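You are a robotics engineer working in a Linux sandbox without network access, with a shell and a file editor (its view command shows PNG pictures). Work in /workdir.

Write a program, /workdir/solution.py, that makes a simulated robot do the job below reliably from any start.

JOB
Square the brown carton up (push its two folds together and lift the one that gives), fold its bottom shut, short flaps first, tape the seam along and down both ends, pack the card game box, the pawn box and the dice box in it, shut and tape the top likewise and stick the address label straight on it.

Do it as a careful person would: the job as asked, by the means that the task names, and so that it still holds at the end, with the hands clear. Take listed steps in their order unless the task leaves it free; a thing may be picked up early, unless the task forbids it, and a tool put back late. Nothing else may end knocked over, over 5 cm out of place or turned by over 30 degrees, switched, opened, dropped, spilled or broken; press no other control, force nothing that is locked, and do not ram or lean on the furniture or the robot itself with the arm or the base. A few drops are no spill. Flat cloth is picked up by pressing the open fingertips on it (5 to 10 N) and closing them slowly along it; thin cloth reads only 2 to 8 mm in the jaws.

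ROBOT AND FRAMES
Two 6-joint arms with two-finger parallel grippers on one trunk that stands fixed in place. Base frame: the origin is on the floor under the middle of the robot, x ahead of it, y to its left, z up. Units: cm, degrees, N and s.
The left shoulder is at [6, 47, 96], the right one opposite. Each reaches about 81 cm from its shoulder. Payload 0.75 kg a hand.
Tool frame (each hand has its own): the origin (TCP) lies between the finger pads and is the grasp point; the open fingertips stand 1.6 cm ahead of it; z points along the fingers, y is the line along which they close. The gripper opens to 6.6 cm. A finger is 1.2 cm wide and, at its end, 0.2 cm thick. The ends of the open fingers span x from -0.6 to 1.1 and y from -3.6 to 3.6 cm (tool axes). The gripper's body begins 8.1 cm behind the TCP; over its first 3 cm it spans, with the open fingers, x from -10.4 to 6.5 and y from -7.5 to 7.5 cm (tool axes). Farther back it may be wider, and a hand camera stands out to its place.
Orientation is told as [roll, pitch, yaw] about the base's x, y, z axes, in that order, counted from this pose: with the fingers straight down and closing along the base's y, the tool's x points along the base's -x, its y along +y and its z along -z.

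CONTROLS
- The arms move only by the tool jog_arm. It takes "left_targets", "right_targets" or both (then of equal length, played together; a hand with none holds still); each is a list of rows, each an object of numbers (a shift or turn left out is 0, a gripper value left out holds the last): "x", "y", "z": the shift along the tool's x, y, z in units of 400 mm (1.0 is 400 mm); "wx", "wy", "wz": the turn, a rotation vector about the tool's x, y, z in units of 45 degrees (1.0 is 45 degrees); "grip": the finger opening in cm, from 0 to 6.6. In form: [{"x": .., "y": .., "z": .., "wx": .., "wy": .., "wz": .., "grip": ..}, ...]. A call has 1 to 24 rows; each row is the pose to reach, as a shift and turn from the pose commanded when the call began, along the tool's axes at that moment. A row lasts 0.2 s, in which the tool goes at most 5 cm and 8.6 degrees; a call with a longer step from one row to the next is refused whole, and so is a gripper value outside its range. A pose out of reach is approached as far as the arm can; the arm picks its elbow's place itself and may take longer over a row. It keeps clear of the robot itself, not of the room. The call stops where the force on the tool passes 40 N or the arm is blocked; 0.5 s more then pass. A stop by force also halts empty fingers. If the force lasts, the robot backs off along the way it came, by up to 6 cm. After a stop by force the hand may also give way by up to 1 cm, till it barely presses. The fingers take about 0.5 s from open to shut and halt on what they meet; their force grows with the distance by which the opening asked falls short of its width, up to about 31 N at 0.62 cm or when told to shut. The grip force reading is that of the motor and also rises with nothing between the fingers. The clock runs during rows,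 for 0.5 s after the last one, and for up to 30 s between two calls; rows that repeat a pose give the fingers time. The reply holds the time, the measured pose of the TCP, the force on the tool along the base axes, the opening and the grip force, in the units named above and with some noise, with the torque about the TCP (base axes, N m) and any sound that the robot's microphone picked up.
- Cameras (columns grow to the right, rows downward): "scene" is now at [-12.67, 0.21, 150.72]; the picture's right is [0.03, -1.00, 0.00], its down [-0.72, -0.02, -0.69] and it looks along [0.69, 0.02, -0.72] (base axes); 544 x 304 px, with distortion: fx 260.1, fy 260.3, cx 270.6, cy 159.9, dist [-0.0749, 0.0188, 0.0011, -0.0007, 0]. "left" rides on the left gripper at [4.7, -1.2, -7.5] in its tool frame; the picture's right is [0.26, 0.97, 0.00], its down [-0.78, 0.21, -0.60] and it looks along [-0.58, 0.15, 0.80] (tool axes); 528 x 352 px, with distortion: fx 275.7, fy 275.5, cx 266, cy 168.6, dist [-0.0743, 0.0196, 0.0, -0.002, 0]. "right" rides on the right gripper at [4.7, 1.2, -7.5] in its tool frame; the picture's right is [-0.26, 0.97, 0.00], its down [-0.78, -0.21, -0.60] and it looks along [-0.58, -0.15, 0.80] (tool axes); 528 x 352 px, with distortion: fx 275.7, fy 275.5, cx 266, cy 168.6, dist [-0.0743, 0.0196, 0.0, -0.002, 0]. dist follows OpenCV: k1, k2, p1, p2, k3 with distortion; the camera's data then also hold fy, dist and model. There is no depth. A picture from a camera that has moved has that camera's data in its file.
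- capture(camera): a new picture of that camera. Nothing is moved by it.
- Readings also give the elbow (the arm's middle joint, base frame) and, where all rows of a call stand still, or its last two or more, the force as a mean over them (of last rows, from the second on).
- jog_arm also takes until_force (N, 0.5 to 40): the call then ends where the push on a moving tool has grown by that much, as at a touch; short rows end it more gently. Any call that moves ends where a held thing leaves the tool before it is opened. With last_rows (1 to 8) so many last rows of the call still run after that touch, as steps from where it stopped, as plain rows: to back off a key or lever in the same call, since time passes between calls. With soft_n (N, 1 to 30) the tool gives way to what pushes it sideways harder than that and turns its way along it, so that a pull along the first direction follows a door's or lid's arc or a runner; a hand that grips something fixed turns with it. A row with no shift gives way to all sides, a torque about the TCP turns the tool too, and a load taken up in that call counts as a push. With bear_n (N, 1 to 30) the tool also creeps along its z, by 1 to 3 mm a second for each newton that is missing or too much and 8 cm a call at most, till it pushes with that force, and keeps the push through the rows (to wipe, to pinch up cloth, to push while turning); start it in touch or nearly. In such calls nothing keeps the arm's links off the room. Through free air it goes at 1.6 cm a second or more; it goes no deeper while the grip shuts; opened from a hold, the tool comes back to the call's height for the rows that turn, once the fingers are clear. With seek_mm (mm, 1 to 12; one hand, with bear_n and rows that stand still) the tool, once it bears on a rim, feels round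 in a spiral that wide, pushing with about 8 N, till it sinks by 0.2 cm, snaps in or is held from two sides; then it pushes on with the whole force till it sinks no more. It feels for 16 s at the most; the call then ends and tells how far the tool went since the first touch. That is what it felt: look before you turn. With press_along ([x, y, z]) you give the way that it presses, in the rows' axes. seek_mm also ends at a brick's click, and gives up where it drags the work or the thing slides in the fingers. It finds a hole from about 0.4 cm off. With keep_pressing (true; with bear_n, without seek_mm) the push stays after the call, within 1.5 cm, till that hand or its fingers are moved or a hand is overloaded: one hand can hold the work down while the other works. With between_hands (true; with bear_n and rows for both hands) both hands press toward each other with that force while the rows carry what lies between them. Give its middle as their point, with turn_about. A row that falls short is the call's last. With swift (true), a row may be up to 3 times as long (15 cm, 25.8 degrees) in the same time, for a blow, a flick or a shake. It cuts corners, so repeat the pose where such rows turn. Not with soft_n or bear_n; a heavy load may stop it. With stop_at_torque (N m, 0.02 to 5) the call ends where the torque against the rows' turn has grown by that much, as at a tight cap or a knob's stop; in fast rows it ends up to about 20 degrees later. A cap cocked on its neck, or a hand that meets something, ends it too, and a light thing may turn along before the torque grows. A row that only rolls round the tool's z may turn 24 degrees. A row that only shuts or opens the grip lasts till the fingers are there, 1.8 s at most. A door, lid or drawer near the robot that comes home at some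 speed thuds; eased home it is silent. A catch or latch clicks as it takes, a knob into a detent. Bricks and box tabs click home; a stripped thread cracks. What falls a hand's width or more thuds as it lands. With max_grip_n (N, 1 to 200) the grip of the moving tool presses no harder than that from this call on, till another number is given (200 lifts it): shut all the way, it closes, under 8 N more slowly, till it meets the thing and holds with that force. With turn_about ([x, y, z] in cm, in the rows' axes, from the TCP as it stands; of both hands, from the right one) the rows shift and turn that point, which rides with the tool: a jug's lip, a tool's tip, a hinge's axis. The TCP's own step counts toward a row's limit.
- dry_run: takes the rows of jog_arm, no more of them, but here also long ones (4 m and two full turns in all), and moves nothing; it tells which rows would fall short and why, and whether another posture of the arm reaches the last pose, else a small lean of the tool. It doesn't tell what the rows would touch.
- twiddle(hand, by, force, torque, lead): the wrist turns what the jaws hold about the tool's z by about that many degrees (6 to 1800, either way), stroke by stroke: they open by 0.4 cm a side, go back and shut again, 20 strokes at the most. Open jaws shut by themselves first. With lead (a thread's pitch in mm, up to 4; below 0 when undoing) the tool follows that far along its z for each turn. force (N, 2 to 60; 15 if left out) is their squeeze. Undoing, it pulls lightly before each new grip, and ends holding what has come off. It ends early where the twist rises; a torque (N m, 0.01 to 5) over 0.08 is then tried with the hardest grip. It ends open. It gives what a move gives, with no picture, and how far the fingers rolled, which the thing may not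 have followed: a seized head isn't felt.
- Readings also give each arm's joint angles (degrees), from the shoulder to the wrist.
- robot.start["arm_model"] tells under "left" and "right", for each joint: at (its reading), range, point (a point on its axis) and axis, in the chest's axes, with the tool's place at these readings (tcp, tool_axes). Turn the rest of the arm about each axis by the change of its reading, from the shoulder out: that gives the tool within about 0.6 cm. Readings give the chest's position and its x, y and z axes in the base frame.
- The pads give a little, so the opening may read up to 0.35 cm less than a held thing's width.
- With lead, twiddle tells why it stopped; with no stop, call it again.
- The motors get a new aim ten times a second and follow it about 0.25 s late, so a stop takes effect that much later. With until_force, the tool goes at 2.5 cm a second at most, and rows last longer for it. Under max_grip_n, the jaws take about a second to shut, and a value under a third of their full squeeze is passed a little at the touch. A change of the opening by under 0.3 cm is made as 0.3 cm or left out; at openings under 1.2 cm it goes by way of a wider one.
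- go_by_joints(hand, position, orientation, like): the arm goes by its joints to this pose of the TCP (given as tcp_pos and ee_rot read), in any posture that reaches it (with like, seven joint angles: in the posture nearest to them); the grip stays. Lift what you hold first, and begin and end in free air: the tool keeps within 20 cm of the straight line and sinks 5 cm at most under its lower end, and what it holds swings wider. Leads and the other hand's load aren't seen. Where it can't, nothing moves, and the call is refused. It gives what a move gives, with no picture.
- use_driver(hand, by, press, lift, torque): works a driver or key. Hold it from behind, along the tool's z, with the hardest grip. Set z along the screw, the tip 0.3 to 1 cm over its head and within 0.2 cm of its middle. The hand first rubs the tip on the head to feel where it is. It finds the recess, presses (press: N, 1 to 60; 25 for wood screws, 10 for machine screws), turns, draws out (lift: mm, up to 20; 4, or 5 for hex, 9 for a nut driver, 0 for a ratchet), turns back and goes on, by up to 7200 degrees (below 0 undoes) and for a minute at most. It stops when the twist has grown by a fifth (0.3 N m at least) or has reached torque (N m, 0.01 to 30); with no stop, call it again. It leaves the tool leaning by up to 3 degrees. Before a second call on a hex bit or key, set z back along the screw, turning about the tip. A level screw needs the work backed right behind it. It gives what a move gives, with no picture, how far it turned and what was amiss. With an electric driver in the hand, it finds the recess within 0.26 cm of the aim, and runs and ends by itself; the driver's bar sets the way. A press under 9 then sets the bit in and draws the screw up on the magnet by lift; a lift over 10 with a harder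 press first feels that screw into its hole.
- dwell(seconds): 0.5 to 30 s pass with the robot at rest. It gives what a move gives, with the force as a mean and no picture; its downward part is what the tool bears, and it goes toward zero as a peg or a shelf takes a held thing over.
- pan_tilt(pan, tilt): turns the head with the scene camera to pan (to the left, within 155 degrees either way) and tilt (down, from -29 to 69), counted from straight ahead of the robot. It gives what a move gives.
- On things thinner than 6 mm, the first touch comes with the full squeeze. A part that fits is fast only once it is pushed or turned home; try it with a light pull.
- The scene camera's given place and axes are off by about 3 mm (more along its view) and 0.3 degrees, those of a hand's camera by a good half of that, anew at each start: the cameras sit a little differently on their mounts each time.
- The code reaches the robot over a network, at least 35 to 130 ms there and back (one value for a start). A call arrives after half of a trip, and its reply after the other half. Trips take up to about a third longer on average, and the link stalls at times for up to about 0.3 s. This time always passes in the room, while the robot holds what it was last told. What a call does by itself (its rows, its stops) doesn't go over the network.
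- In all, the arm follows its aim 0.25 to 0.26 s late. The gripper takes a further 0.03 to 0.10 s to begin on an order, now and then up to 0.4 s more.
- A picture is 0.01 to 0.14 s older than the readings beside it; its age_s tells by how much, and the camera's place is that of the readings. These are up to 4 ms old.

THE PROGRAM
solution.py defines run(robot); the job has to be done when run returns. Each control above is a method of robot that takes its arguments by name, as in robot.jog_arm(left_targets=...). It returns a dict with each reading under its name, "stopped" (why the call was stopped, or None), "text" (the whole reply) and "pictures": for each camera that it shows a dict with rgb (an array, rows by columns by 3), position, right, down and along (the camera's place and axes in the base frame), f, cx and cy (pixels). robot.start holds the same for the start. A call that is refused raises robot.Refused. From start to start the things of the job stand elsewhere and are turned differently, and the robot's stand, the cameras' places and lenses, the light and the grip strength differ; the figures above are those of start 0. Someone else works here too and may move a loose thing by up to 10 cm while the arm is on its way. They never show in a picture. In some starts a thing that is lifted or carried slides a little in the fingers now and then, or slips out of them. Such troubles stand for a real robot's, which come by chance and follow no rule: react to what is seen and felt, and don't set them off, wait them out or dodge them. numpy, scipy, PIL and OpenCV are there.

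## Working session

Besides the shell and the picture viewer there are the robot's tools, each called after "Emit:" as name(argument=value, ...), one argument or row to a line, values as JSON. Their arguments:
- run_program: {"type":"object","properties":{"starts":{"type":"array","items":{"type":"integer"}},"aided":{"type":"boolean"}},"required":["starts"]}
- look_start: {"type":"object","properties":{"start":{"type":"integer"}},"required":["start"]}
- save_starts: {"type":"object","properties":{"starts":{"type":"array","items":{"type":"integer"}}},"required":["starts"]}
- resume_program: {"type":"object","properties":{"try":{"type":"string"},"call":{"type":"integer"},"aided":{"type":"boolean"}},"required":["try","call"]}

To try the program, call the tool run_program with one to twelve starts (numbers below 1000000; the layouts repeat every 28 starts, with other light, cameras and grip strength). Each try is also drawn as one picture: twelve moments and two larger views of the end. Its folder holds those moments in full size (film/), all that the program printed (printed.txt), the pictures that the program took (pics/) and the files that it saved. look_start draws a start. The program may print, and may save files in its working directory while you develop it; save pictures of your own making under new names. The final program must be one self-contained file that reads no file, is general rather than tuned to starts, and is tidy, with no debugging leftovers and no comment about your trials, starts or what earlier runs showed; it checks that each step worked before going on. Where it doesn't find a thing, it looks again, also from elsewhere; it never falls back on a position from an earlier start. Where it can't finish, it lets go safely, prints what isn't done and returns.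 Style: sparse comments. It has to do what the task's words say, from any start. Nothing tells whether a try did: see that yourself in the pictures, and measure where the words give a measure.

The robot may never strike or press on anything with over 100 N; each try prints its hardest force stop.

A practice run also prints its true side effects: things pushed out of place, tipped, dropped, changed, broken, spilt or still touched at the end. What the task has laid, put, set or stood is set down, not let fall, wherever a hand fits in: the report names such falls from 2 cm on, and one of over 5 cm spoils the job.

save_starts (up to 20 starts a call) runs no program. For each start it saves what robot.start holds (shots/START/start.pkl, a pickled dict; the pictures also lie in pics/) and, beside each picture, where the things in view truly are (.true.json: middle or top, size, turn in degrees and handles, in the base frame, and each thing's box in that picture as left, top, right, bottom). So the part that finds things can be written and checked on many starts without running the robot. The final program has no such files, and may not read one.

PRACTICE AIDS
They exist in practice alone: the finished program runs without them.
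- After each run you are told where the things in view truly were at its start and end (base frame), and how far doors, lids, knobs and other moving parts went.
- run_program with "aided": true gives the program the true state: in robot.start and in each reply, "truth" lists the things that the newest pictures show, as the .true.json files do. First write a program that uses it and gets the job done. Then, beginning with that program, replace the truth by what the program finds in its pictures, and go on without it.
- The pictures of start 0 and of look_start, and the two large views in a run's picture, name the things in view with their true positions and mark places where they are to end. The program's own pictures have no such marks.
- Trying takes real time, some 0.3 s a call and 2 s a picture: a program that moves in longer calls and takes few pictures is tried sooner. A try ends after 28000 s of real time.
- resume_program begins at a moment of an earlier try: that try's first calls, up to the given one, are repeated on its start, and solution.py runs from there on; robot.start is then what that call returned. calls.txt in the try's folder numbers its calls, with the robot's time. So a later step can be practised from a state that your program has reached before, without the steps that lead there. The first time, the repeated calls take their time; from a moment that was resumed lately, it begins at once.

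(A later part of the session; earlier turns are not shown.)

View /workdir/tmp/m.png

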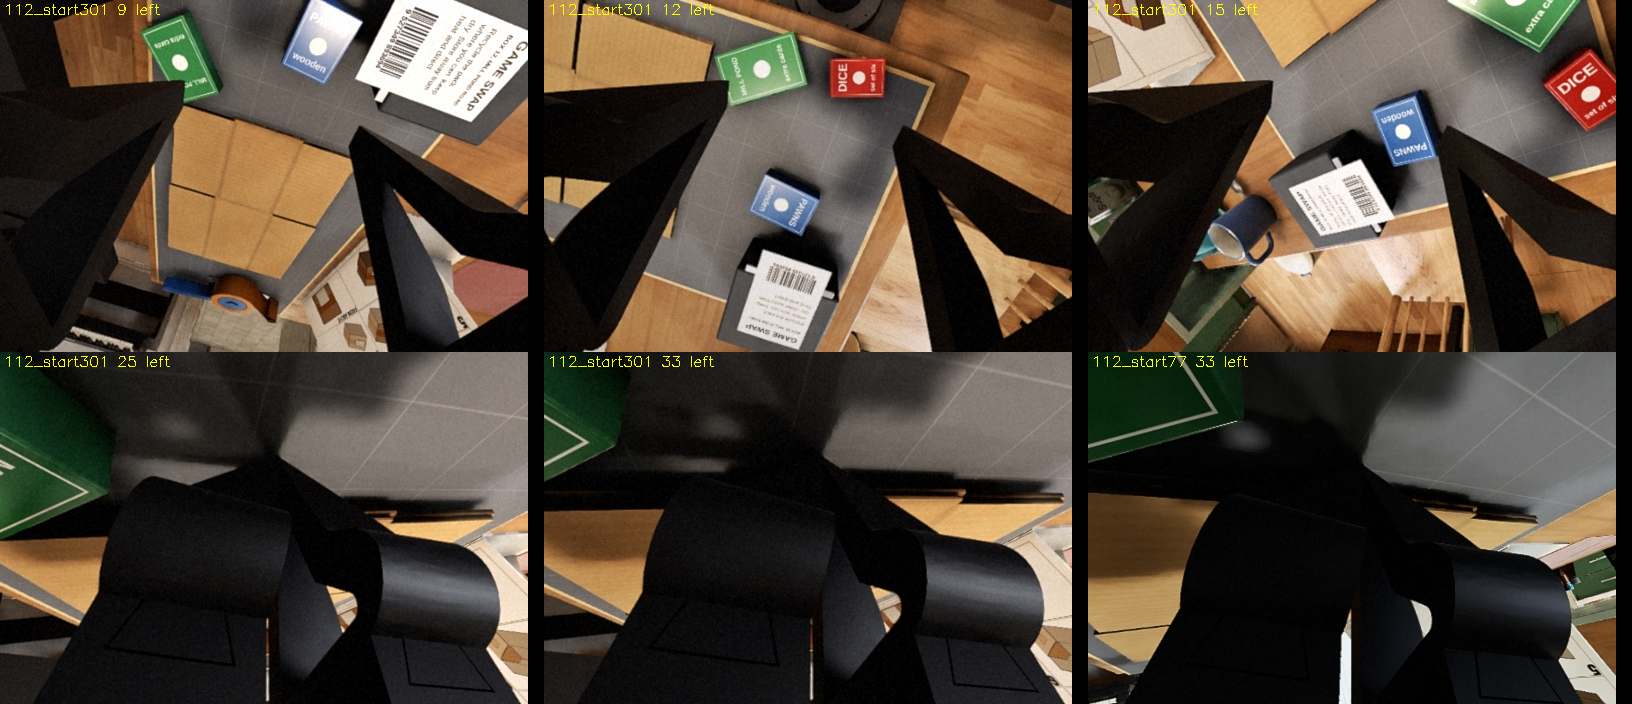

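```bash
cd /workdir && ls && wc -l src/* && cat final && diff -r src old/src_111 && echo same
```

```text
__pycache__
bd.py
cases.py
ccases.py
cover.py
cv.py
dev.py
dry.py
dryall
ed.py
ev.py
ev2.py
ev3.py
exp
final
flakes.py
knocks
layouts.py
lg
lib.py
longs
lq
lqq
marg
mk
mont.py
old
pic
pics
rect.py
runs
see
shape.py
shotlib.py
shots
show.py
solution.py
src
start0
t_cal.py
t_fit.py
t_fit2.py
t_grid.py
t_gun.py
tapes
tmp
zoom
   203 src/10_geom.py
   442 src/20_arm.py
   104 src/30_board.py
   116 src/35_sight.py
    74 src/40_carton.py
   122 src/45_tape.py
   318 src/50_station.py
   760 src/60_steps.py
   189 src/90_dev.py
  2328 total
#!/bin/bash
# builds the self-contained solution
cd /workdir; cat src/[1-8]*.py | grep -v '#dev$' > solution.py; python3 -m py_compile solution.py; wc -l solution.py; cp solution.py old/final_$(date +%d_%H%M).py
same
```

```bash
cd /workdir && cat src/20_arm* src/30_board*
```

```text
JOINTS = [0, 1, 3, 4, 5, 6]
MOST_STRETCH = 59.4
# Degrees by which a joint trails: by friction alone, and per kg m of load by friction and by giving way.
LAG = vec(0.17, 0.27, 0.25, 0.22, 0.18, 0.28)
LOAD_LAG = vec(0.0, 0.8, 0.7, 2.0, 1.0, 1.0)
SAG = vec(3.0, 1.35, 1.35, 4.0, 3.0, 4.0)
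STIFFNESS = vec(1.05, 4.6, 4.0, 0.6, 1.1, 0.18)  # N m per degree
MOST_STRAIN = vec(3.0, 0.0, 0.0, 2.0, 1.2, 1.0)
# Joint offsets, then the camera's turn and shift on its mount, then the shift of the arm's foot.
CALIBRATION_SPREAD = np.r_[[2.5] * 6, [0.2] * 3, [0.2] * 3, 0.7, 0.7, 0.15]
# Corners of the gripper's rail, of the housing opposite its camera, and of that camera.
HAND = np.vstack([list(itertools.product(*sides)) for sides in (
    ((-2.5, 2.5), np.linspace(-7.6, 7.6, 7), (-10.3, -7.6)),
    ((-11.5, -9, -6.5), (-3, 0, 3), (-14, -9.5)),
    ((4.5, 6.4), (-2.5, 0, 2.5), (-9.5, -7.3)))])


def finger_points(opening, side, spare=0.0):
    return np.array([(x * (0.55 + 0.34 * back + spare), side * (opening / 2 + y), 1.6 - back + spare) for x in (-1, 1)
                     for back in (0, 1.3, 2.6, 4.4, 6.6) for y in (0.07 * back - spare, 0.2 + 0.39 * back + spare)])


def hand_points(opening):
    return np.vstack([HAND, finger_points(opening, -1)[1::2], finger_points(opening, 1)[1::2]])


class Arm:
    """Kinematics of one arm, with what pictures of the board have told about its errors."""

    def __init__(self, name, start):
        model, chest = start['arm_model'][name], np.array(start['chest position'], float)
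        self.name, self.side = name, 1 if name == 'left' else -1
        self.home = np.array(model['at'])[JOINTS]
        self.limits = np.array(model['range'])[JOINTS]
        self.points = np.array(model['point'])[JOINTS] + chest
        self.axes = np.array([unit(model['axis'][j]) for j in JOINTS])
        self.tool = Pose(model['tcp'] + chest, Rotation.from_matrix(np.array(model['tool_axes']).T).as_matrix())
        self.trim = np.zeros(6)
        self.read(start)
        self.mount = self.reading.inv() @ Camera(name, start['pictures'][name]).pose
        self.empty()
        self.forget()

    def forget(self, command=None):
        self.errors, self.doubt = np.zeros(len(CALIBRATION_SPREAD)), np.diag(CALIBRATION_SPREAD ** 2)
        self.restart(command)

    def empty(self):
        """Forgets what the hand held: its name and width, mass and middle, outline, and the way it came."""
        self.held, self.load, self.cargo, self.trail = None, (0.0, np.zeros(3)), np.zeros((0, 3)), []
        self.contact = Z

    def read(self, reply):
        self.reading = Pose(reply[self.name + '_tcp_pos'], from_rpy(reply[self.name + '_ee_rot']))
        self.joints = np.array(reply[self.name + '_joint angles'])[JOINTS]
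        self.opening, self.squeeze = reply[self.name + '_gripper_width'], reply[self.name + '_gripper_force']
        self.force = np.array(reply[self.name + '_ft_force']) #dev

    def restart(self, command=None):
        self.command, self.adrift = command or self.reading, command is None
        self.goal, self.goal_joints = self.pose, self.joints + self.errors[:6]
        self.lead, self.push, self.strain = np.zeros(6), np.zeros(3), np.zeros(6)

    def chain(self, q):
        R, t, points, axes = np.eye(3), np.zeros(3), [], []
        for point, axis, angle in zip(self.points, self.axes, q - self.home):
            points.append(R @ point + t)
            axes.append(R @ axis)
            step = turn(axis * angle)
            t, R = t + R @ (point - step @ point), R @ step
        return Pose(t, R) @ self.tool, np.array(points), np.array(axes)

    @property
    def bounds(self):
        return self.limits.T + self.errors[:6] + [[2], [-2]]

    def stretch(self, pose):
        """The distance from the shoulder to the wrist."""
        return np.linalg.norm(pose @ (-20 * Z) - self.points[1] - self.errors[12:])

    def within_reach(self, pose):
        """The pose, leaned toward the shoulder where the arm is too short for it."""
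        for _ in range(2):
            stretch, point = self.stretch(pose), pose @ self.contact
            if stretch > MOST_STRETCH:
                axis = np.cross(pose @ (-20 * Z) - point, self.points[1] - point) / stretch
                pose = pose.turned(unit(axis) * min(11, np.degrees((stretch - MOST_STRETCH) / np.linalg.norm(axis))), point)
        return pose

    def solve(self, pose, q, rounds=30, free_wrist=False):
        """True joint angles near q for this pose, and how far they miss it."""
        pose = self.within_reach(pose).shifted(-self.errors[12:])
        low, high = self.bounds + free_wrist * np.outer([-999, 999], [0, 0, 0, 1, 1, 1])
        for _ in range(rounds):
            now, points, axes = self.chain(q)
            miss = np.r_[pose.p - now.p, 20 * cv2.Rodrigues(pose.R @ now.R.T)[0].ravel()]
            if np.linalg.norm(miss) < 0.01:
                break
            J = np.vstack([np.cross(axes, now.p - points).T, 20 * axes.T])
            step = np.degrees(J.T @ np.linalg.solve(J @ J.T + 0.3 * np.eye(6), miss))
            q = np.clip(q + step / max(1, np.abs(step).max() / 20), low, high)
        return q, np.linalg.norm(miss)

    def postures(self, pose):
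        """The joint angles for this pose with the wrist bent either way."""
        if self.stretch(pose) > MOST_STRETCH + 7:
            return []
        wrist = pose @ (-20 * Z) - self.points[1]
        seed = vec(-self.side * np.degrees(np.arctan2(wrist[1], wrist[0])), 10, 90, 0, 60, 0)
        q, miss = self.solve(pose, seed, rounds=80, free_wrist=True)
        both = [wrap(q), wrap(q * [1, 1, 1, 1, -1, 1] + [0, 0, 0, 180, 0, 180])]
        return [q for q, miss in (self.solve(pose, q) for q in both) if miss < 0.3]

    def follow(self, q, poses):
        """Joint angles along straight legs through the poses; None if out of reach or if the wrist would whirl."""
        track = [q]
        for a, b in zip(poses, poses[1:]):
            gap = b.minus(a)
            count = int(max(np.linalg.norm(gap[:3]) / 8, np.linalg.norm(gap[3:]) / 3)) + 1
            for i in range(count):
                q, miss = self.solve(a.toward(b, (i + 1) / count), q)
                if miss > 0.5 or np.abs(q - track[-1]).max() > 25:
                    return None
                track.append(q)
        return np.array(track)

    def best_track(self, poses):
        """The easiest way through the poses from any posture, with its cost."""
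        tracks = [t for t in (self.follow(q, poses) for q in self.postures(poses[0])) if t is not None]
        costs = [np.abs(np.diff(t, axis=0)).max(initial=0) + np.abs(t[0] - self.goal_joints).max() / 20
                 + np.maximum(15 - np.minimum(t - self.bounds[0], self.bounds[1] - t), 0).max() for t in tracks]
        strained = 5 * max(0, max(map(self.stretch, poses)) - 57)
        return (tracks[np.argmin(costs)], min(costs) + strained) if tracks else (None, np.inf)

    def easiest(self, ways):
        return min(ways, key=lambda poses: self.best_track(poses)[1])

    def either_way(self, poses):
        """These poses or the same with the hand rolled half round."""
        return self.easiest([poses, [pose @ Pose(R=turn(180 * Z)) for pose in poses]])

    def hull(self, q):
        """Balls that cover the arm, the hand and what it holds: middles and radii."""
        tool, points, _ = self.chain(q)
        wrist = tool @ (-20 * Z)
        links = np.vstack([np.linspace(points[1], points[2], 5), np.linspace(points[2], wrist, 9),
                           np.linspace(wrist, tool @ (-13 * Z), 3)])
        hand = tool @ np.vstack([hand_points(self.opening), self.cargo])
        return np.vstack([links, hand]) + self.errors[12:], np.r_[[3.8] * len(links), [0] * len(hand)]

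    def true_pose(self, errors):
        change = self.chain(self.joints + errors[:6])[0].minus(self.chain(self.joints)[0])
        return self.reading.nudged(change).shifted(errors[12:])

    @property
    def pose(self):
        return self.true_pose(self.errors)

    @property
    def eye(self):
        return self.mount.nudged(self.errors[6:12])

    def camera_pose(self, errors=None):
        errors = self.errors if errors is None else errors
        return self.true_pose(errors) @ self.mount.nudged(errors[6:12])

    def learn(self, seen, spread):
        """Kalman update with a camera pose measured on the board."""
        noise = spread + np.diag(np.repeat([0.15, 0.08], 3) ** 2)
        errors = self.errors.copy()
        for _ in range(2):
            guess = self.camera_pose(errors)
            H = np.array([self.camera_pose(errors + 0.1 * e).minus(guess) * 10 for e in np.eye(len(errors))]).T
            gain = self.doubt @ H.T @ np.linalg.inv(H @ self.doubt @ H.T + noise)
            errors = self.errors + gain @ (seen.minus(guess) + H @ (errors - self.errors))
        change = errors - self.errors
        self.errors, self.doubt = errors, self.doubt - gain @ H @ self.doubt
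        self.goal_joints = self.goal_joints + change[:6]
        self.goal = self.chain(self.goal_joints)[0].shifted(errors[12:])

    def levers(self, q):
        tool, points, axes = self.chain(q)
        return np.cross(axes, tool @ self.contact - points) / 100

    def torques(self, q):
        """What the weight of the arm and its load puts on each joint (kg m)."""
        tool, points, axes = self.chain(q)
        masses = ((0.8, 0.35 * points[1] + 0.65 * points[2], 2), (0.75, (points[2] + tool @ (-20 * Z)) / 2, 3),
                  (0.8, tool @ (-11 * Z), 6), (self.load[0], tool @ self.load[1], 6))
        return sum(mass * np.cross(axes, at - points)[:, 2] * (np.arange(6) < joints) for mass, at, joints in masses) / -100

    def needed_strain(self):
        """How far to lead the soft joints so that they stop giving way to the present load."""
        miss = self.goal_joints - self.joints - self.errors[:6]
        return np.clip(self.strain + 0.8 * miss, -MOST_STRAIN, MOST_STRAIN)

    def plan(self, poses, push, strain, ramp):
        """For each pose the push (N), the joint angles, the side of their friction, and the pose to command."""
        q, lead, steps = self.goal_joints, self.lead, []
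        efforts = np.linspace(np.r_[self.push, self.strain], np.r_[push, strain], ramp + 1)
        for k, pose in enumerate(poses):
            push, strain = np.split(efforts[min(k + 1, ramp)], [3])
            after, miss = self.solve(pose, q)
            if miss > 1.5:
                raise Failed(f'the {self.name} hand cannot reach {np.round(pose.p)}')
            torques = self.torques(after)
            q, lead = after, np.clip(lead + 6 * (after - q), -1, 1)
            ahead = lead * (LAG + LOAD_LAG * np.abs(torques)) - SAG * torques + self.trim
            ahead = ahead + self.levers(q) @ push / STIFFNESS + strain
            steps.append((pose, push, strain, q, lead, self.chain(q - self.errors[:6] + ahead)[0]))
        return steps

    def row(self, command, grip):
        local = self.command.inv() @ command
        values = np.r_[local.p / 40, turn_of(local.R) / 45]
        row = dict(zip(('x', 'y', 'z', 'wx', 'wy', 'wz'), map(float, values)))
        return row if grip is None else dict(row, grip=float(grip))


def short_steps(plans):
    """Splits the steps whose commands lie farther apart than a row may go."""
    short, last = {arm: [] for arm in plans}, {arm: arm.command for arm in plans}
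    for steps in zip(*plans.values()):
        gaps = [step[-1].minus(last[arm]) for arm, step in zip(plans, steps)]
        count = int(max(max(np.linalg.norm(g[:3]) / 8.4, np.linalg.norm(g[3:]) / 4.8) for g in gaps)) + 1
        for arm, step in zip(plans, steps):
            short[arm] += [(*step[:-1], last[arm].toward(step[-1], (i + 1) / count)) for i in range(count)]
            last[arm] = step[-1]
    return short


def spare_room(room, wanted):
    """How much more room than wanted there is all along a track; near a cramped end, less will do."""
    rise = 0.3 * np.arange(len(room)) - 0.5
    return (room - np.minimum(wanted, np.minimum(room[0] + rise, room[-1] + rise[::-1]))).min()


class Body:
    """Both arms and the cameras, moved along paths of true poses."""

    def __init__(self, robot):
        self.robot = robot
        self.left, self.right = Arm('left', robot.start), Arm('right', robot.start)
        self.arms, self.sounds = (self.left, self.right), ''
        self.things = {'table': Block(Pose(), (0, -99, 0), (150, 99, TABLE)),
                       'stand': Block(Pose(), (-40, -60, 0), (21, 60, 83.5))}

    def take(self, reply):
        for arm in self.arms:
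            arm.read(reply)
            if reply['stopped']:
                arm.restart()
        self.sounds += str(reply.get('heard') or '')
        return reply

    def heard(self, sound):
        """Whether this sound has come since the last time of asking."""
        found, self.sounds = sound in self.sounds, self.sounds.replace(sound, '')
        return found

    def drive(self, paths, speed=15.0, grip=None, push=None, firm=False, spin=32.0, **options):
        """Plays {arm: poses} together at this speed (cm/s), each hand pushing with the force given for it."""
        fine, ramp = {arm: [arm.goal] for arm in paths}, 0
        pushes = {arm: np.zeros(3) if push is None else push.get(arm, np.zeros(3)) for arm in paths}
        change = max(np.linalg.norm(pushes[arm] - arm.push) for arm in paths)
        for k in range(max(map(len, paths.values()))):
            legs = {arm: (fine[arm][-1], poses[min(k, len(poses) - 1)]) for arm, poses in paths.items()}
            gaps = [b.minus(a) for a, b in legs.values()]
            count = max(max(np.linalg.norm(g[3:]) / speed, np.linalg.norm(g[:3]) / spin) for g in gaps)
            count = max(1, int(np.ceil(max(count / 0.2, 0 if k else change / 2.5) - 1e-6)))
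            ramp = ramp or count
            for arm, (a, b) in legs.items():
                fine[arm] += [a.toward(b, (i + 1) / count) for i in range(count)]
        plans = {arm: arm.plan(poses[1:], pushes[arm], arm.needed_strain() * firm, ramp) for arm, poses in fine.items()}
        self.play(plans, grip if isinstance(grip, dict) else dict.fromkeys(paths, grip), options)

    def play(self, plans, grips, options):
        losses = 0
        while any(plans.values()):
            plans = short_steps(plans)
            rows = {arm.name + '_targets': [arm.row(step[-1], grips.get(arm)) for step in steps[:24]]
                    for arm, steps in plans.items()}
            stopped = self.take(self.robot.jog_arm(**rows, **options))['stopped']
            # A pad that comes off the card also counts as a thing lost, so the opening decides.
            row = stopped and re.search(r'row (\d+)', stopped)
            done = int(row[1]) - 1 if row else 0 if stopped else 24
            for arm, steps in plans.items():
                arm.trail += [step[3] for step in steps[:done:4]]
                if not stopped:
                    arm.goal, arm.push, arm.strain, arm.goal_joints, arm.lead, arm.command = steps[:24][-1]
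            self.check_holds()
            losses += bool(stopped)
            if stopped and ('left the tool' not in stopped or losses > 5):
                raise Failed(stopped)
            plans = {arm: steps[done:] for arm, steps in plans.items()}

    def move(self, arm, *poses, **options):
        self.drive({arm: poses}, **options)

    def glide(self, arm, *stops):
        """Moves gently through these joint angles."""
        stops = [arm.goal_joints, *stops]
        track = np.vstack([np.linspace(a, b, int(np.abs(b - a).max() / 24) + 2)[1:] for a, b in zip(stops, stops[1:])])
        self.move(arm, *(arm.chain(q)[0].shifted(arm.errors[12:]) for q in track), spin=41)

    def settle(self, *arms, within=0.2, tries=2):
        """Trims the command until the readings are at the goal; for free air only."""
        for _ in range(tries):
            misses = {arm: arm.goal.minus(arm.pose) for arm in arms}
            off = [arm for arm, m in misses.items() if np.linalg.norm(m * np.repeat([0.2, 1], 3)) > within]
            if not off:
                return
            for arm in off:
                miss = arm.goal_joints - arm.joints - arm.errors[:6]
                miss[np.abs(miss) < 0.12] = 0
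                arm.trim = np.clip(arm.trim + 0.7 * miss * (np.abs(arm.lead) == 1), -1.5, 1.5)
                arm.lead = np.where(miss == 0, arm.lead, np.sign(miss))
            self.drive({arm: [arm.goal] for arm in off})

    def grip(self, arm, opening, force=200):
        rows = {arm.name + '_targets': [arm.row(arm.command, opening)] * 2}
        self.take(self.robot.jog_arm(**rows, max_grip_n=force))

    def lower(self, arm, name, pose):
        """Lowers the open fingers around a thing."""
        self.move(arm, pose, speed=5)
        if arm.pose.p[2] > pose.p[2] + 0.9:
            raise Failed(f'a finger has landed on the {name}')

    def seize(self, arm, name, least, most, force=200):
        """Shuts the fingers on a thing, which has to keep them so far apart."""
        self.grip(arm, 0, force)
        S(arm) #dev
        if not least <= arm.opening <= most:
            raise Failed(f'the fingers missed the {name}')
        arm.held, arm.trail = (name, least), [arm.goal_joints]

    def release(self, arm, opening):
        arm.empty()
        self.grip(arm, opening)

    def check_holds(self):
        for arm in self.arms:
            if arm.held and arm.opening < 0.8 * arm.held[1]:
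                name = arm.held[0]
                arm.empty()
                raise Failed(f'the {name} slipped out of the fingers')

    def let_go(self):
        """Takes back what the hands carry, opens them and draws them clear."""
        paths = {}
        for arm in self.arms:
            with contextlib.suppress(Failed):
                for q in arm.trail[::-1] if arm.held else ():
                    self.jump(arm, q)
            arm.empty()
            back = Z if arm.goal.R[2, 2] < -0.85 else unit(0.3 * Z - arm.goal.R[:, 2])
            paths[arm], q = [arm.goal] * 3, arm.goal_joints
            for distance in range(2, 25, 2):
                if self.room(arm, [q])[0] > (3 if distance > 10 else 9):
                    break
                q, miss = arm.solve(arm.goal.shifted(distance * back), q)
                paths[arm] += [arm.goal.shifted(distance * back)] * int(miss < 1)
        with contextlib.suppress(Failed):
            self.drive(paths, speed=8, grip=6.6, max_grip_n=200)

    def room(self, arm, track, ignore=()):
        """For each set of joint angles, the least distance between this arm and anything else."""
        other = self.left if arm is self.right else self.right
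        others, reach = other.hull(other.goal_joints)
        blocks = [block for name, block in self.things.items() if name not in ignore]
        return np.array([min((cdist(points, others) - reach - radii[:, None]).min() - 1,
                             *((block.distance(points) - radii).min() for block in blocks))
                         for points, radii in map(arm.hull, track)])

    def effort(self, arm, poses, *touched):
        """How awkward and how cramped it is for this arm to follow the poses."""
        track, cost = arm.best_track(poses)
        if track is None:
            return cost
        room = self.room(arm, track, ('table', *touched))
        return cost + 8 * max(0, 2.5 - room.min()) + 6 * np.mean(np.maximum(0, 3.5 - room) ** 2)

    def jump(self, arm, q, splits=3):
        """Goes by the joints, which also makes the commanded pose known."""
        aimed = np.clip(q - arm.errors[:6] - SAG * arm.torques(q), *(arm.limits + [0.5, -0.5]).T)
        command = arm.chain(aimed)[0]
        try:
            reply = self.robot.go_by_joints(hand=arm.name, position=command.p.tolist(),
                                            orientation=to_rpy(command.R).tolist(), like=np.insert(aimed, 2, 0).tolist())
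        except self.robot.Refused as refusal:
            if not splits:
                raise Failed(f'the {arm.name} arm would not move: {refusal}')
            self.jump(arm, (arm.goal_joints + q) / 2, splits - 1)
            return self.jump(arm, q, splits - 1)
        stopped = self.take(reply)['stopped']
        arm.restart(None if stopped else command)
        arm.trim, arm.trail = np.zeros(6), arm.trail + [arm.goal_joints]
        self.check_holds()
        if stopped:
            raise Failed(f'the {arm.name} arm was stopped: {stopped}')

    def travel(self, arm, goal):
        """Goes to these joint angles, over and around what is in the way."""
        start, chance = arm.goal_joints, np.random.default_rng(0)
        up, out = vec(0, -12, 0, 0, 0, 0), vec(-15, 0, 0, 0, 0, 0)
        routes = [[]] + [[start + a * up + c * out, goal + b * up + c * out]
                         for c in (0, 1, 3) for a, b in ((1, 1), (2, 2), (3, 3), (1, 3), (3, 1))]
        routes += [[start + up, (start + goal) / 2 + 2 * up + chance.normal(0, 30, 6), goal + up] for _ in range(30)]
        best = (-np.inf, None, None)
        for route in routes:
            stops = [start, *np.clip(np.reshape(route, (-1, 6)), *arm.bounds), goal]
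            legs = [np.linspace(a, b, int(np.abs(b - a) @ (1, 1, 0.8, 0.4, 0.4, 0.2) / 4) + 2)
                    for a, b in zip(stops, stops[1:])]
            room = self.room(arm, np.vstack(legs))
            best = max(best, (spare_room(room, 3.5), room, stops), key=lambda choice: choice[0])
            if best[0] > 0:
                break
        _, room, stops = best
        if spare_room(room, 1.3) < -0.3:
            raise Failed(f'the {arm.name} arm found no free way')
        for q in stops[1:]:
            self.jump(arm, q)

    def reach(self, arm, pose, then=(), **options):
        """Goes through free air to the pose, in a posture from which the further poses can be followed."""
        track, _ = arm.best_track([pose, *then])
        if track is None:
            raise Failed(f'the {arm.name} arm has no posture for the work at {np.round(pose.p)}')
        arm.opening = max(arm.opening, options.get('grip', 0))
        straight = arm.follow(arm.goal_joints, [arm.goal, pose])
        direct = straight is not None and np.abs(straight[-1] - track[0]).max() < 20 and not arm.adrift
        if direct:
            direct = spare_room(self.room(arm, straight), 2.5) > 0 and np.abs(np.diff(straight, axis=0)).max() < 16
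        if not direct:
            self.travel(arm, track[0])
        self.move(arm, pose, **{'speed': 20, 'spin': 40, **options})

    def picture(self, name):
        return Camera(name, self.robot.capture(camera=name)['pictures'][name])


MAT, GREY = (18.4, 43.4), 105.0


def board_lines():
    """Points and tangents on the mat's 5 cm grid and, running clockwise, on its rim."""
    points, tangents, rim = [], [], []
    for axis in (0, 1):
        along = np.eye(3)[1 - axis]
        runs = np.arange(0.6 - MAT[1 - axis], MAT[1 - axis] - 0.5, 1.0)
        grid = [(c, 1, False) for c in range(-40, 41, 5) if abs(c) < MAT[axis] - 1]
        for place, way, edge in grid + [(s * MAT[axis], s * (1 - 2 * axis), True) for s in (-1, 1)]:
            points += [np.eye(3)[axis] * place + along * r for r in runs]
            tangents += [along * way] * len(runs)
            rim += [edge] * len(runs)
    return np.array(points), np.array(tangents), np.array(rim)


LINE_POINTS, LINE_TANGENTS, ON_RIM = board_lines()
MAT_POINTS = np.random.default_rng(0).uniform(-1, 1, (3000, 3)) * (*MAT, 0)


def mat_colour(camera, board):
    """How the grey mat looks in this picture."""
    colours = np.nan_to_num(camera.sample(board @ MAT_POINTS))
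    colours = colours[(saturation(colours) < 0.4) & (colours.min(1) > 35) & (colours.max(1) < 245)]
    if len(colours) < 20:
        return np.full(3, GREY)
    warmth = np.log(colours[:, 0] / colours[:, 2])
    return np.median(colours[np.abs(warmth - np.sort(warmth)[len(warmth) // 3]) < 0.15], 0)


def match_board(camera, board, reach):
    points = board @ LINE_POINTS
    uv, normal, rgb = camera.across(points, LINE_TANGENTS @ board.R.T, reach + 3)
    rgb = rgb * GREY / mat_colour(camera, board)
    grey, sat, red = np.log(rgb.mean(2) + 8), saturation(rgb), np.fmax.accumulate(rgb[..., 0], 1)

    def at(a, k):
        return a[:, 6 + k:a.shape[1] - 6 + k]

    ridge = at(grey, 0) - np.maximum(at(grey, -6) + at(grey, -4), at(grey, 6) + at(grey, 4)) / 2
    ridge[(at(sat, 0) > 0.22) | (at(grey, 0) < np.log(45)) | (np.abs(at(grey, -6) - at(grey, 6)) > 0.12)] = 0
    edge = (at(red, 2) - at(red, -2)) / 255
    edge[(at(sat, -6) > 0.22) | (at(grey, -6) < np.log(40)) | (at(red, 3) < 110)] = 0
    offset, height = peaks(np.where(ON_RIM[:, None], edge / 0.09, ridge / 0.03))
    found = height > 1
    return found, (uv + offset[:, None] * normal)[found], normal[found]


def fit_board(place, x, spread, reaches):
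    """Refines x so that the lines fit; place(x) gives the camera and the board."""
    for reach in reaches:
        found, seen, normal = match_board(*place(x), reach)

        def misses(x):
            moved, there = place(x)
            return np.r_[((moved.project(there @ LINE_POINTS[found]) - seen) * normal).sum(1), 2 * x / spread]

        fit = least_squares(misses, x, loss='cauchy', f_scale=max(reach / 6, 0.4), max_nfev=15)
        x = fit.x
    good = np.abs(fit.fun[:-len(x)]) < 0.5
    return x, int(good.sum()), fit.jac[:-len(x)][good]


def locate_camera(camera, board, slack):
    """The camera's true pose and its covariance from the board's lines, or None."""
    spread = np.repeat([slack, 0.25 * slack + 0.2], 3)
    starts = [np.r_[w, 0.0, 0, 0] for w in itertools.product((0, -5, 5) if slack > 2 else (0,), repeat=3)]
    reaches = (16, 9, 5, 3) if slack > 1 else (8, 4, 3)
    fits = [fit_board(lambda x: (camera.at(camera.pose.nudged(x)), board), x, spread, reaches) for x in starts]
    x, count, J = max(fits, key=lambda fit: fit[1] - 20 * np.linalg.norm(fit[0][3:]))
    if count < 50 or np.abs(x / spread).max() > 4:
        return None
    return camera.pose.nudged(x), np.linalg.inv(J.T @ J / 0.5 ** 2 + np.diag(0.1 / spread ** 2))


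def ground(camera, centre, half, step, z=TABLE):
    """The picture laid flat on a level: colours and points on a grid along the axes of centre."""
    a, b = np.meshgrid(*(np.arange(-h, h + 1e-6, step) for h in half), indexing='ij')
    points = centre @ np.stack([a, b, 0 * a], -1)
    points[..., 2] = z
    return camera.sample(points), points


def find_board(camera):
    """The board's pose: x away from the robot, y to the left along its length."""
    places = np.array(list(itertools.product(np.arange(25, 76, 1.5), np.arange(-50, 31, 1.5), [TABLE])))
    rim, outward = LINE_POINTS[ON_RIM][::3], np.cross(LINE_TANGENTS[ON_RIM][::3], Z)
    warmth, best = np.log((camera.image[..., 0] + 10) / (camera.image[..., 2] + 10)), (0, None)
    for yaw in range(-30, 31, 2):
        mat, wood = (camera.sample(places[:, None] + (rim + k * outward) @ turn(-Z * yaw), warmth) for k in (-1.2, 1.8))
        scores = np.nan_to_num((wood - mat) / 0.35).clip(0, 1).mean(1)
        best = max(best, (scores.max(), vec(*places[scores.argmax(), :2], yaw)), key=lambda choice: choice[0])

    def place(x):
        """Blur and the camera's own error change the size that the board seems to have."""
        return camera, flat_pose(*(best[1] + x[:3])) @ Pose(R=np.diag([*(1 + x[3:] / MAT), 1]))

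    find_board.score = best[0] #dev
    if best[0] < 0.5:
        return None
    return flat_pose(*(best[1] + fit_board(place, np.zeros(5), vec(3, 3, 3, 2, 2), (6, 4, 3))[0][:3]))
```

```bash
cd /workdir && ./final && cat src/50_station*
```

```text
2098 solution.py


BOXES = {'card game box': vec(9.0, 5.6, 2.2), 'pawn box': vec(7.0, 5.2, 3.0), 'dice box': vec(5.8, 4.0, 2.0)}
COLOURS = {'tape gun': 'blue', 'label': 'white', 'card game box': 'green', 'pawn box': 'blue', 'dice box': 'red',
           'carton': 'brown'}
# For each rigid thing: how high its frame lies over the board, and its corners in that frame.
BOUNDS = {'tape gun': (2.9, (-29.5, -1.2, -2.9), (1.2, 11.4, 2.7)), 'label': (7.5, (-5.7, -3.8, -0.05), (5.7, 3.8, 0)),
          **{name: (0, size * (-0.5, -0.5, 0), size * (0.5, 0.5, 1)) for name, size in BOXES.items()}}


def coloured_shape(name):
    """Faces and edge weights of the part of a thing that has its colour: of the gun, the handle and the hub."""
    if name != 'tape gun':
        return box_faces(*BOUNDS[name][1:]), np.full((6, 4), 0.25 if name == 'label' else 0.5)
    hub = [vec(-10.5, 6, 2.6) + 3.7 * np.array([0 * X, *(heading(a + b) for b in (0, 22.5, 45))]) for a in range(0, 360, 45)]
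    return np.vstack([box_faces((-29.5, 2.1, -1.6), (-16.5, 4.6, 1.6)), hub]), np.array([[0.5] * 4] * 6 + [[0, 1, 1, 0]] * 8)


class Station(Body):
    """Finds the things on the board and keeps track of them."""
    vain_looks = 0

    def look(self, arm, slack=0.7):
        """A picture of this hand's camera, placed by the board's lines where they show."""
        camera = self.picture(arm.name).at(arm.camera_pose())
        found = locate_camera(camera, self.board, slack)
        if found is None:
            return camera
        arm.learn(*found)
        expected = np.diag(np.repeat([0.6 * slack, 0.3 * slack], 3) ** 2)
        change = expected @ np.linalg.solve(expected + found[1], found[0].minus(arm.camera_pose()))
        return camera.at(arm.camera_pose().nudged(change))

    def park(self, *arms):
        for arm in arms:
            pose = Pose((24, 52 * arm.side, 108), DOWN)
            if np.linalg.norm(pose.p - arm.goal.p) > 2:
                self.reach(arm, pose)

    def views(self, arms):
        """Pictures of the board, from the head and then from the hands that are free to move."""
        self.park(*arms)
        yield self.picture('scene')
        yield self.picture('scene')
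        for arm in arms:
            for y in (28, 8) if arm is self.left else (-42, -18):
                self.reach(arm, Pose((30, y, 112), DOWN), grip=6.6)
                yield self.look(arm)
            self.park(arm)

    def get_bearings(self):
        for arm in self.arms:
            self.jump(arm, arm.solve(Pose((30, 38 * arm.side, 108), DOWN), arm.joints)[0])
        self.park(*self.arms)
        for pan, tilt in ((-12, 50), (0, 45), (-25, 55)):
            self.take(self.robot.pan_tilt(pan=pan, tilt=tilt))
            self.backdrop = self.picture('scene')
            self.board = find_board(self.backdrop)
            if self.board:
                break
        else:
            raise Failed('the packing board was not found')
        self.things['leaflet'] = Block(self.board, (24, -60, 0), (60, 60, 26))

    def calibrate(self):
        """Learns the arms' errors from three views of the board each, which have to agree."""
        views = {self.right: [((40, -32, 100), (0, 20, 0)), ((45, -20, 97), (20, 0, 90)), ((40, -8, 99), (10, -5, -50))],
                 self.left: [((45, 33, 99), (-5, 0, -90)), ((36, 31, 100), (-10, 20, 0)), ((40, 26, 99), (-25, 0, 40))]}
        for order in itertools.permutations(range(3)):
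            surprises = []
            for arm in views:
                arm.forget(arm.command)
            for k, slack in zip(order, (3, 1.5, 1.5)):
                self.drive({arm: [Pose(poses[k][0] + self.board.p * Y, from_rpy(poses[k][1]))]
                            for arm, poses in views.items()}, spin=40)
                for arm in views:
                    expected = arm.camera_pose()
                    surprises.append(np.linalg.norm(self.look(arm, slack).pose.minus(expected)[:3]))
            P('surprises', np.array(surprises), np.array([np.diag(arm.doubt).max() for arm in views])) #dev
            if FORCE and FORCE.pop(): P('  tip', *[a.chain(vec(50, 20, 80, 0, 80, 30) + a.errors[:6])[0].p + a.errors[12:] for a in views]); continue #dev
            if max(surprises[2:]) < 1.3 and max(np.diag(arm.doubt).max() for arm in views) < 1.5:
                return
        raise Failed('the hand cameras could not be placed on the board')

    def hidden(self, camera):
        """The pixels that the robot may cover."""
        solids = []
        for arm in self.arms:
            if camera.name == arm.name:
                solids += [arm.pose @ finger_points(arm.opening, side, 0.15) for side in (-1, 1)]
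            elif camera.name == 'scene':
                points, radii = arm.hull(arm.joints + arm.errors[:6])
                solids += [arm.pose @ HAND, *(arm.pose @ finger_points(arm.opening, side, 0.5) for side in (-1, 1))]
                solids += [middle + 5 * np.vstack([camera.pose.R.T, -camera.pose.R.T]) for middle in points[radii > 0]]
        return camera.covered(solids)

    def sight(self, camera, name):
        grey = mat_colour(camera, self.board)
        evidence = likeness(camera, COLOURS[name], grey)
        if name == 'carton' and camera.name == 'scene':
            # Wood is brown too, so beside the mat only what has changed counts.
            change = cv2.GaussianBlur(np.log((camera.image + 10) / (self.backdrop.image + 10)), (0, 0), 0.7)
            change = np.linalg.norm(change - np.median(change, (0, 1)), axis=-1)
            wood = likeness(self.backdrop, 'brown', grey) > -0.5
            wood &= ~camera.covered([Block(self.board, (-MAT[0], -MAT[1], 0), (*MAT, 0)).points()])
            evidence[wood] = np.minimum(evidence, np.clip(4 * change - 0.8, -0.5, 0.5))[wood]
        if name == 'carton' and 'tape gun' in self.things:
            evidence[camera.covered([Block(self.things['tape gun'].pose, (-16, 0, -2.9), (-5, 12, 2.7)).points()])] *= 0.1
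        for other in self.things.keys() & ('tape gun', 'label') if name == 'pawn box' else ():
            taken = camera.covered(self.things[other].pose @ coloured_shape(other)[0])
            evidence[cv2.dilate(taken.astype(np.uint8), np.ones((5, 5))) > 0] = -1
        return Sight(camera, evidence, self.hidden(camera))

    def note(self, name, pose):
        self.things[name] = Block(pose, *BOUNDS[name][1:])
        if name == 'label':
            # Its stiff free end counts as thick, so that it cannot pass between the points that stand for a finger.
            self.things['label'] = Block(pose, (-5.7, -3.8, -1.2), (5.7, 3.8, 0.7))
            self.things['feeder'] = Block(pose, (-3.4, -6, -7.5), (8.6, 6, 0))

    def locate(self, camera, name, near=None):
        """The pose of a thing that lies level, near a given one or anywhere on the board; None if it doesn't show."""
        sight, (faces, weights) = self.sight(camera, name), coloured_shape(name)
        if near:
            faces, weights, z = faces[:6], weights[:6], near.p[2]
            groups = [[(*near.p[:2], near.yaw + yaw) for yaw in (range(-90, 90, 15) if name in BOXES else [0])]]
        else:
            middle, z = faces[:6].mean((0, 1)), TABLE + BOUNDS[name][0]
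            groups = [[(*(p - turn(Z * yaw) @ middle)[:2], yaw) for yaw in range(-90, 270 if name == 'tape gun' else 90, 15)]
                      for p in sight.patches(self.board, z + middle[2], np.ptp(faces[:6], axis=(0, 1))[:2].mean())]
        fits = [flat_pose(*search(lambda x: sight.score(flat_pose(*x, z) @ faces, weights), guesses, vec(0.7, 0.7, 7)), z)
                for guesses in groups]
        if name == 'label' and not near:
            # Unlike a patch of sun, the label has the black front of its feeder under it.
            front = np.linspace((-3.4, -3, -5), (-3.4, 3, -5), 9)
            fits = [pose for pose in fits if np.mean(camera.sample(pose @ front) / mat_colour(camera, self.board)) < 0.5]
        if name == 'tape gun':
            fits = sorted(fits, key=lambda pose: sight.score(pose @ faces, weights))[-1:]
        pose = max(fits, key=lambda pose: sight.quality(pose @ faces), default=None)
        self.seen = (sight.quality(pose @ faces), sight, (pose @ faces, weights)) if pose else (0, sight, None) #dev
        return pose if pose and sight.quality(pose @ faces) > (0.45 if near else 0.8 if name == 'label' else 0.65) else None

    def find(self, name, arms=None, camera=None):
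        """Looks whether the thing is still where it was, and else for its new place."""
        was = self.things[name].pose if name in self.things else None
        for camera in itertools.chain([camera] if camera else [], self.views(self.arms if arms is None else arms)):
            pose = was and self.locate(camera, name, was)
            if pose and np.linalg.norm(pose.p - was.p) < 1.2:
                return
            pose = self.locate(camera, name)
            TP(self, name, pose) #dev
            if pose:
                return self.note(name, pose)
        raise Failed(f'the {name} was not found')

    def find_boxes(self):
        camera = next(self.views(self.arms))
        for name in BOXES:
            if name in self.things:
                self.find(name, camera=camera)

    def lookout(self, arm, target, then):
        """Brings the hand to where its camera has the target in full view, if it can, turned as for the poses to come."""
        for way, after in ((0, then), (0, []), (60, []), (-60, []), (180, [])):
            upright = turn(Z * (way + (0, 45, -45)[self.vain_looks % 3])) @ aim(-Z, then[0].R[:, 1])
            poses = [tip(target, upright @ turn(-Y * tilt), arm.eye @ (distance * Z))
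                     for tilt in (10, 0, -15, 25) for distance in (22, 27)]
            costs = [self.effort(arm, [pose, *after[:1]]) + arm.best_track([pose, *after])[1] / 2 + k
                     for k, pose in enumerate(poses)]
            if min(costs) < np.inf:
                break
        self.reach(arm, poses[np.argmin(costs)], after, grip=6.6)

    def confirm(self, arm, name, close=False):
        """The exact pose of a thing that this hand's camera has to see about where it was."""
        was, middle = self.things[name].pose, coloured_shape(name)[0][:6].mean((0, 1))
        pose = self.locate(self.picture(arm.name).at(arm.camera_pose()) if close else self.look(arm), name, was)
        TP(self, name, pose) #dev
        self.vain_looks = 0 if pose or close else self.vain_looks + 1
        if pose:
            self.note(name, pose)
        slack = 2 if not close else 0.8 if name in BOXES else 1.1
        if not pose or np.linalg.norm(pose @ middle - was @ middle) > slack or abs(pose.minus(was)[2]) > 10 * slack:
            raise Failed(f'the {name} has moved')
        return pose

    def stance(self, name):
        """The block that a box makes, flat, on a side or on an end, as the head and a hand see it together."""
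        near = self.things[name].pose.p
        arm, head = self.left if near[1] > -5 else self.right, self.sight(next(self.views(self.arms)), name)
        self.lookout(arm, near + 4 * Z, [Pose(near + 14 * Z, DOWN)])
        hand, weights = self.sight(self.look(arm), name), coloured_shape(name)[1]
        guesses = list(itertools.product(*(near[:2, None] + np.arange(-4, 5, 2)), range(0, 180, 30)))

        def fit(size):
            corners = size * (-0.5, -0.5, 0), size * (0.5, 0.5, 1)

            def score(x):
                faces = flat_pose(*x) @ box_faces(*corners)
                return 4 * head.score(faces, weights) + hand.score(faces, weights)

            x = search(score, guesses, vec(1, 1, 10))
            P('  stance', size, round(score(x)), x) #dev
            return score(x), Block(flat_pose(*x), *corners)

        return max(map(fit, BOXES[name][np.array([(0, 1, 2), (0, 2, 1), (1, 2, 0)])]), key=lambda fit: fit[0])[1]

    def gun_seated(self):
        """Whether the held handle looks as wide as it does when it is deep between the fingers."""
        camera = self.picture('right').at(self.right.camera_pose())
        band = Block(self.right.pose @ GUN_GRIP.inv(), (-19.5, 1.35, 1.3), (-17.5, 5.35, 1.3)).points(20)
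        width = 4 * np.mean(camera.sample(band, likeness(camera, 'blue', mat_colour(camera, self.board))) > -0.3)
        P('  handle', width) #dev
        return width > 1.72

    def expect(self, carton, *maybe):
        """Notes how the carton should be now, and how else it may be if the step has failed."""
        self.carton, self.maybe, self.things['carton'] = carton, maybe, carton.block()
        return carton

    def locate_carton(self, camera, like, sides=()):
        """Score and state of a carton that lies or stands as the given one does; fits the flaps of these sides."""
        sight, flaps = self.sight(camera, 'carton'), like.flaps.copy()
        frame, steps = like.pose if like.upright else like.base, vec(1, 1, 4, 5)
        play = 2.4 if like.sealed or min(flaps[:2]) > 55 else 65
        expected = vec(*frame.p[:2], frame.yaw, like.angle)

        def made(x):
            if like.upright:
                return Carton.standing(*x[:3], np.clip(x[3], 90 - play, 90 + play), flaps, like.sealed)
            return Carton.lying(flat_pose(*x[:3]), np.clip(x[3], 2, 135))

        def score(x):
            surprise = np.r_[5 * np.tanh((x - expected) / steps / 3), 7 * np.tanh((flaps - like.flaps) / 20)]
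            return sight.score(*made(x).shape()) - surprise @ surprise

        def flap_score(side, angle):
            flaps[side] = angle
            return score(x)

        x = search(score, expected + np.array(list(itertools.product((-1.2, 0, 1.2), repeat=4))) * steps, steps)
        if sight.quality(made(x).shape()[0]) < 0.75 or np.abs((x - expected) / steps).max() > 2:
            angles = {like.angle, 90 - play * 0.6, 90 + play * 0.6} if like.upright else (4, 30, 55, 80)
            guesses = [(*(self.board @ vec(a, b, 0))[:2], frame.yaw + yaw, angle) for a in range(-16, 13, 4)
                       for b in range(-20, 25, 4) for yaw in range(-45, 46, 15) for angle in angles]
            x = max(x, search(score, guesses, 2 * steps), key=score)
        for side in 2 * sides:
            flaps[side] = max(range(-21, 112 if side in ENDS else 91, 3), key=lambda angle: flap_score(side, angle))
            x = climb(score, x, steps / 2)
        self.seen = sight.quality(made(x).shape()[0]), sight, made(x).shape() #dev
        return (score(x), made(x)) if sight.quality(made(x).shape()[0]) > 0.5 else (-np.inf, None)

    def see_carton(self, sides=(), arms=None):
        self.things['carton'] = self.carton.block()
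        for camera in self.views(self.arms if arms is None else arms):
            fits = [self.locate_carton(camera, like, sides) for like in (self.carton, *self.maybe)]
            carton = max(fits, key=lambda fit: fit[0])[1]
            if self.maybe: P('  scores', [round(f[0], 0) for f in fits]); self.locate_carton(camera, carton or self.carton) #dev
            carton = TS(self, carton, carton or self.carton, sides) #dev
            if carton:
                return self.expect(carton)
        raise Failed('the carton was not found')

    def shows_inside(self, name):
        """Whether the right hand's camera sees this box in the open carton; glare may hide it from one place."""
        arm, top = self.right, self.carton.rim.shifted(FLAP * Z)
        for eye in ((-5, 0, 15), (3, 3, 15)):
            poses = [top @ Pose(R=turn(Z * way)) @ tip(eye, pointing(0, 112), arm.eye.p) for way in (0, 180)]
            self.reach(arm, min(poses, key=lambda pose: self.effort(arm, [pose])), grip=6.6)
            camera = self.picture(arm.name).at(arm.camera_pose())
            inside = camera.covered([Block(self.carton.pose, (-10, -7.5, 0), (10, 7.5, 0)).points()])
            inside &= (camera.image.max(-1) > 45) & ~self.hidden(camera)
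            count = (self.sight(camera, name).coarse[inside] > (-0.9 if COLOURS[name] == 'green' else 0.45)).sum()
            P('  inside', count); INSIDE(self) #dev
            if count > 300:
                return True
        return False

    def fallen_in(self, name):
        """Looks for a box that has left the hand, and tells whether it is in the carton."""
        if self.shows_inside(name):
            return True
        self.find(name)
        if self.carton.block().distance(self.things[name].pose.p + Z) < 0:
            del self.things[name]
        return name not in self.things

    def watch_carton(self, sides=(), slack=1.2):
        """Looks at the carton past the hands, which stay where they are; it has to be about as expected."""
        seen = self.locate_carton(self.picture('scene'), self.carton, sides)[1]
        seen = TS(self, seen, self.carton, sides) #dev
        miss = (seen or self.carton).pose.minus(self.carton.pose)
        if np.linalg.norm(miss[3:]) > slack or abs(miss[2]) > 5 * slack:
            raise Failed('the carton has moved')
        return seen or self.carton

    def survey(self):
        self.get_bearings()
        self.calibrate()
        camera = next(self.views(self.arms))
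        for name in BOUNDS:
            self.find(name, camera=camera)
        self.gun_home = self.things['tape gun'].pose
        self.expect(Carton.lying(self.board, 2))
        self.see_carton()

    def spot(self, azimuth, y=-14):
        """Where the carton can stand, turned this way, nearest to where the hands work best."""
        others = [block.points(4) for name, block in self.things.items() if name in (*BOUNDS, 'feeder')]

        def cost(pose):
            room = Carton(pose).block().distance(np.vstack([*others, np.zeros(3)])).min()
            overhang = max(0, -10.5 - (self.board.inv() @ pose.p)[0])
            ahead, aside = pose.p[:2] - (43, y)
            too_far = max(0, 0.5 * ahead - 0.85 * aside - 5.5)
            return np.hypot(1.5 * ahead, aside) + 5 * (max(0, 2.5 - room) + overhang + too_far)

        return min((flat_pose(a, b, azimuth) for a in range(39, 50) for b in range(y - 8, y + 11)), key=cost)
```

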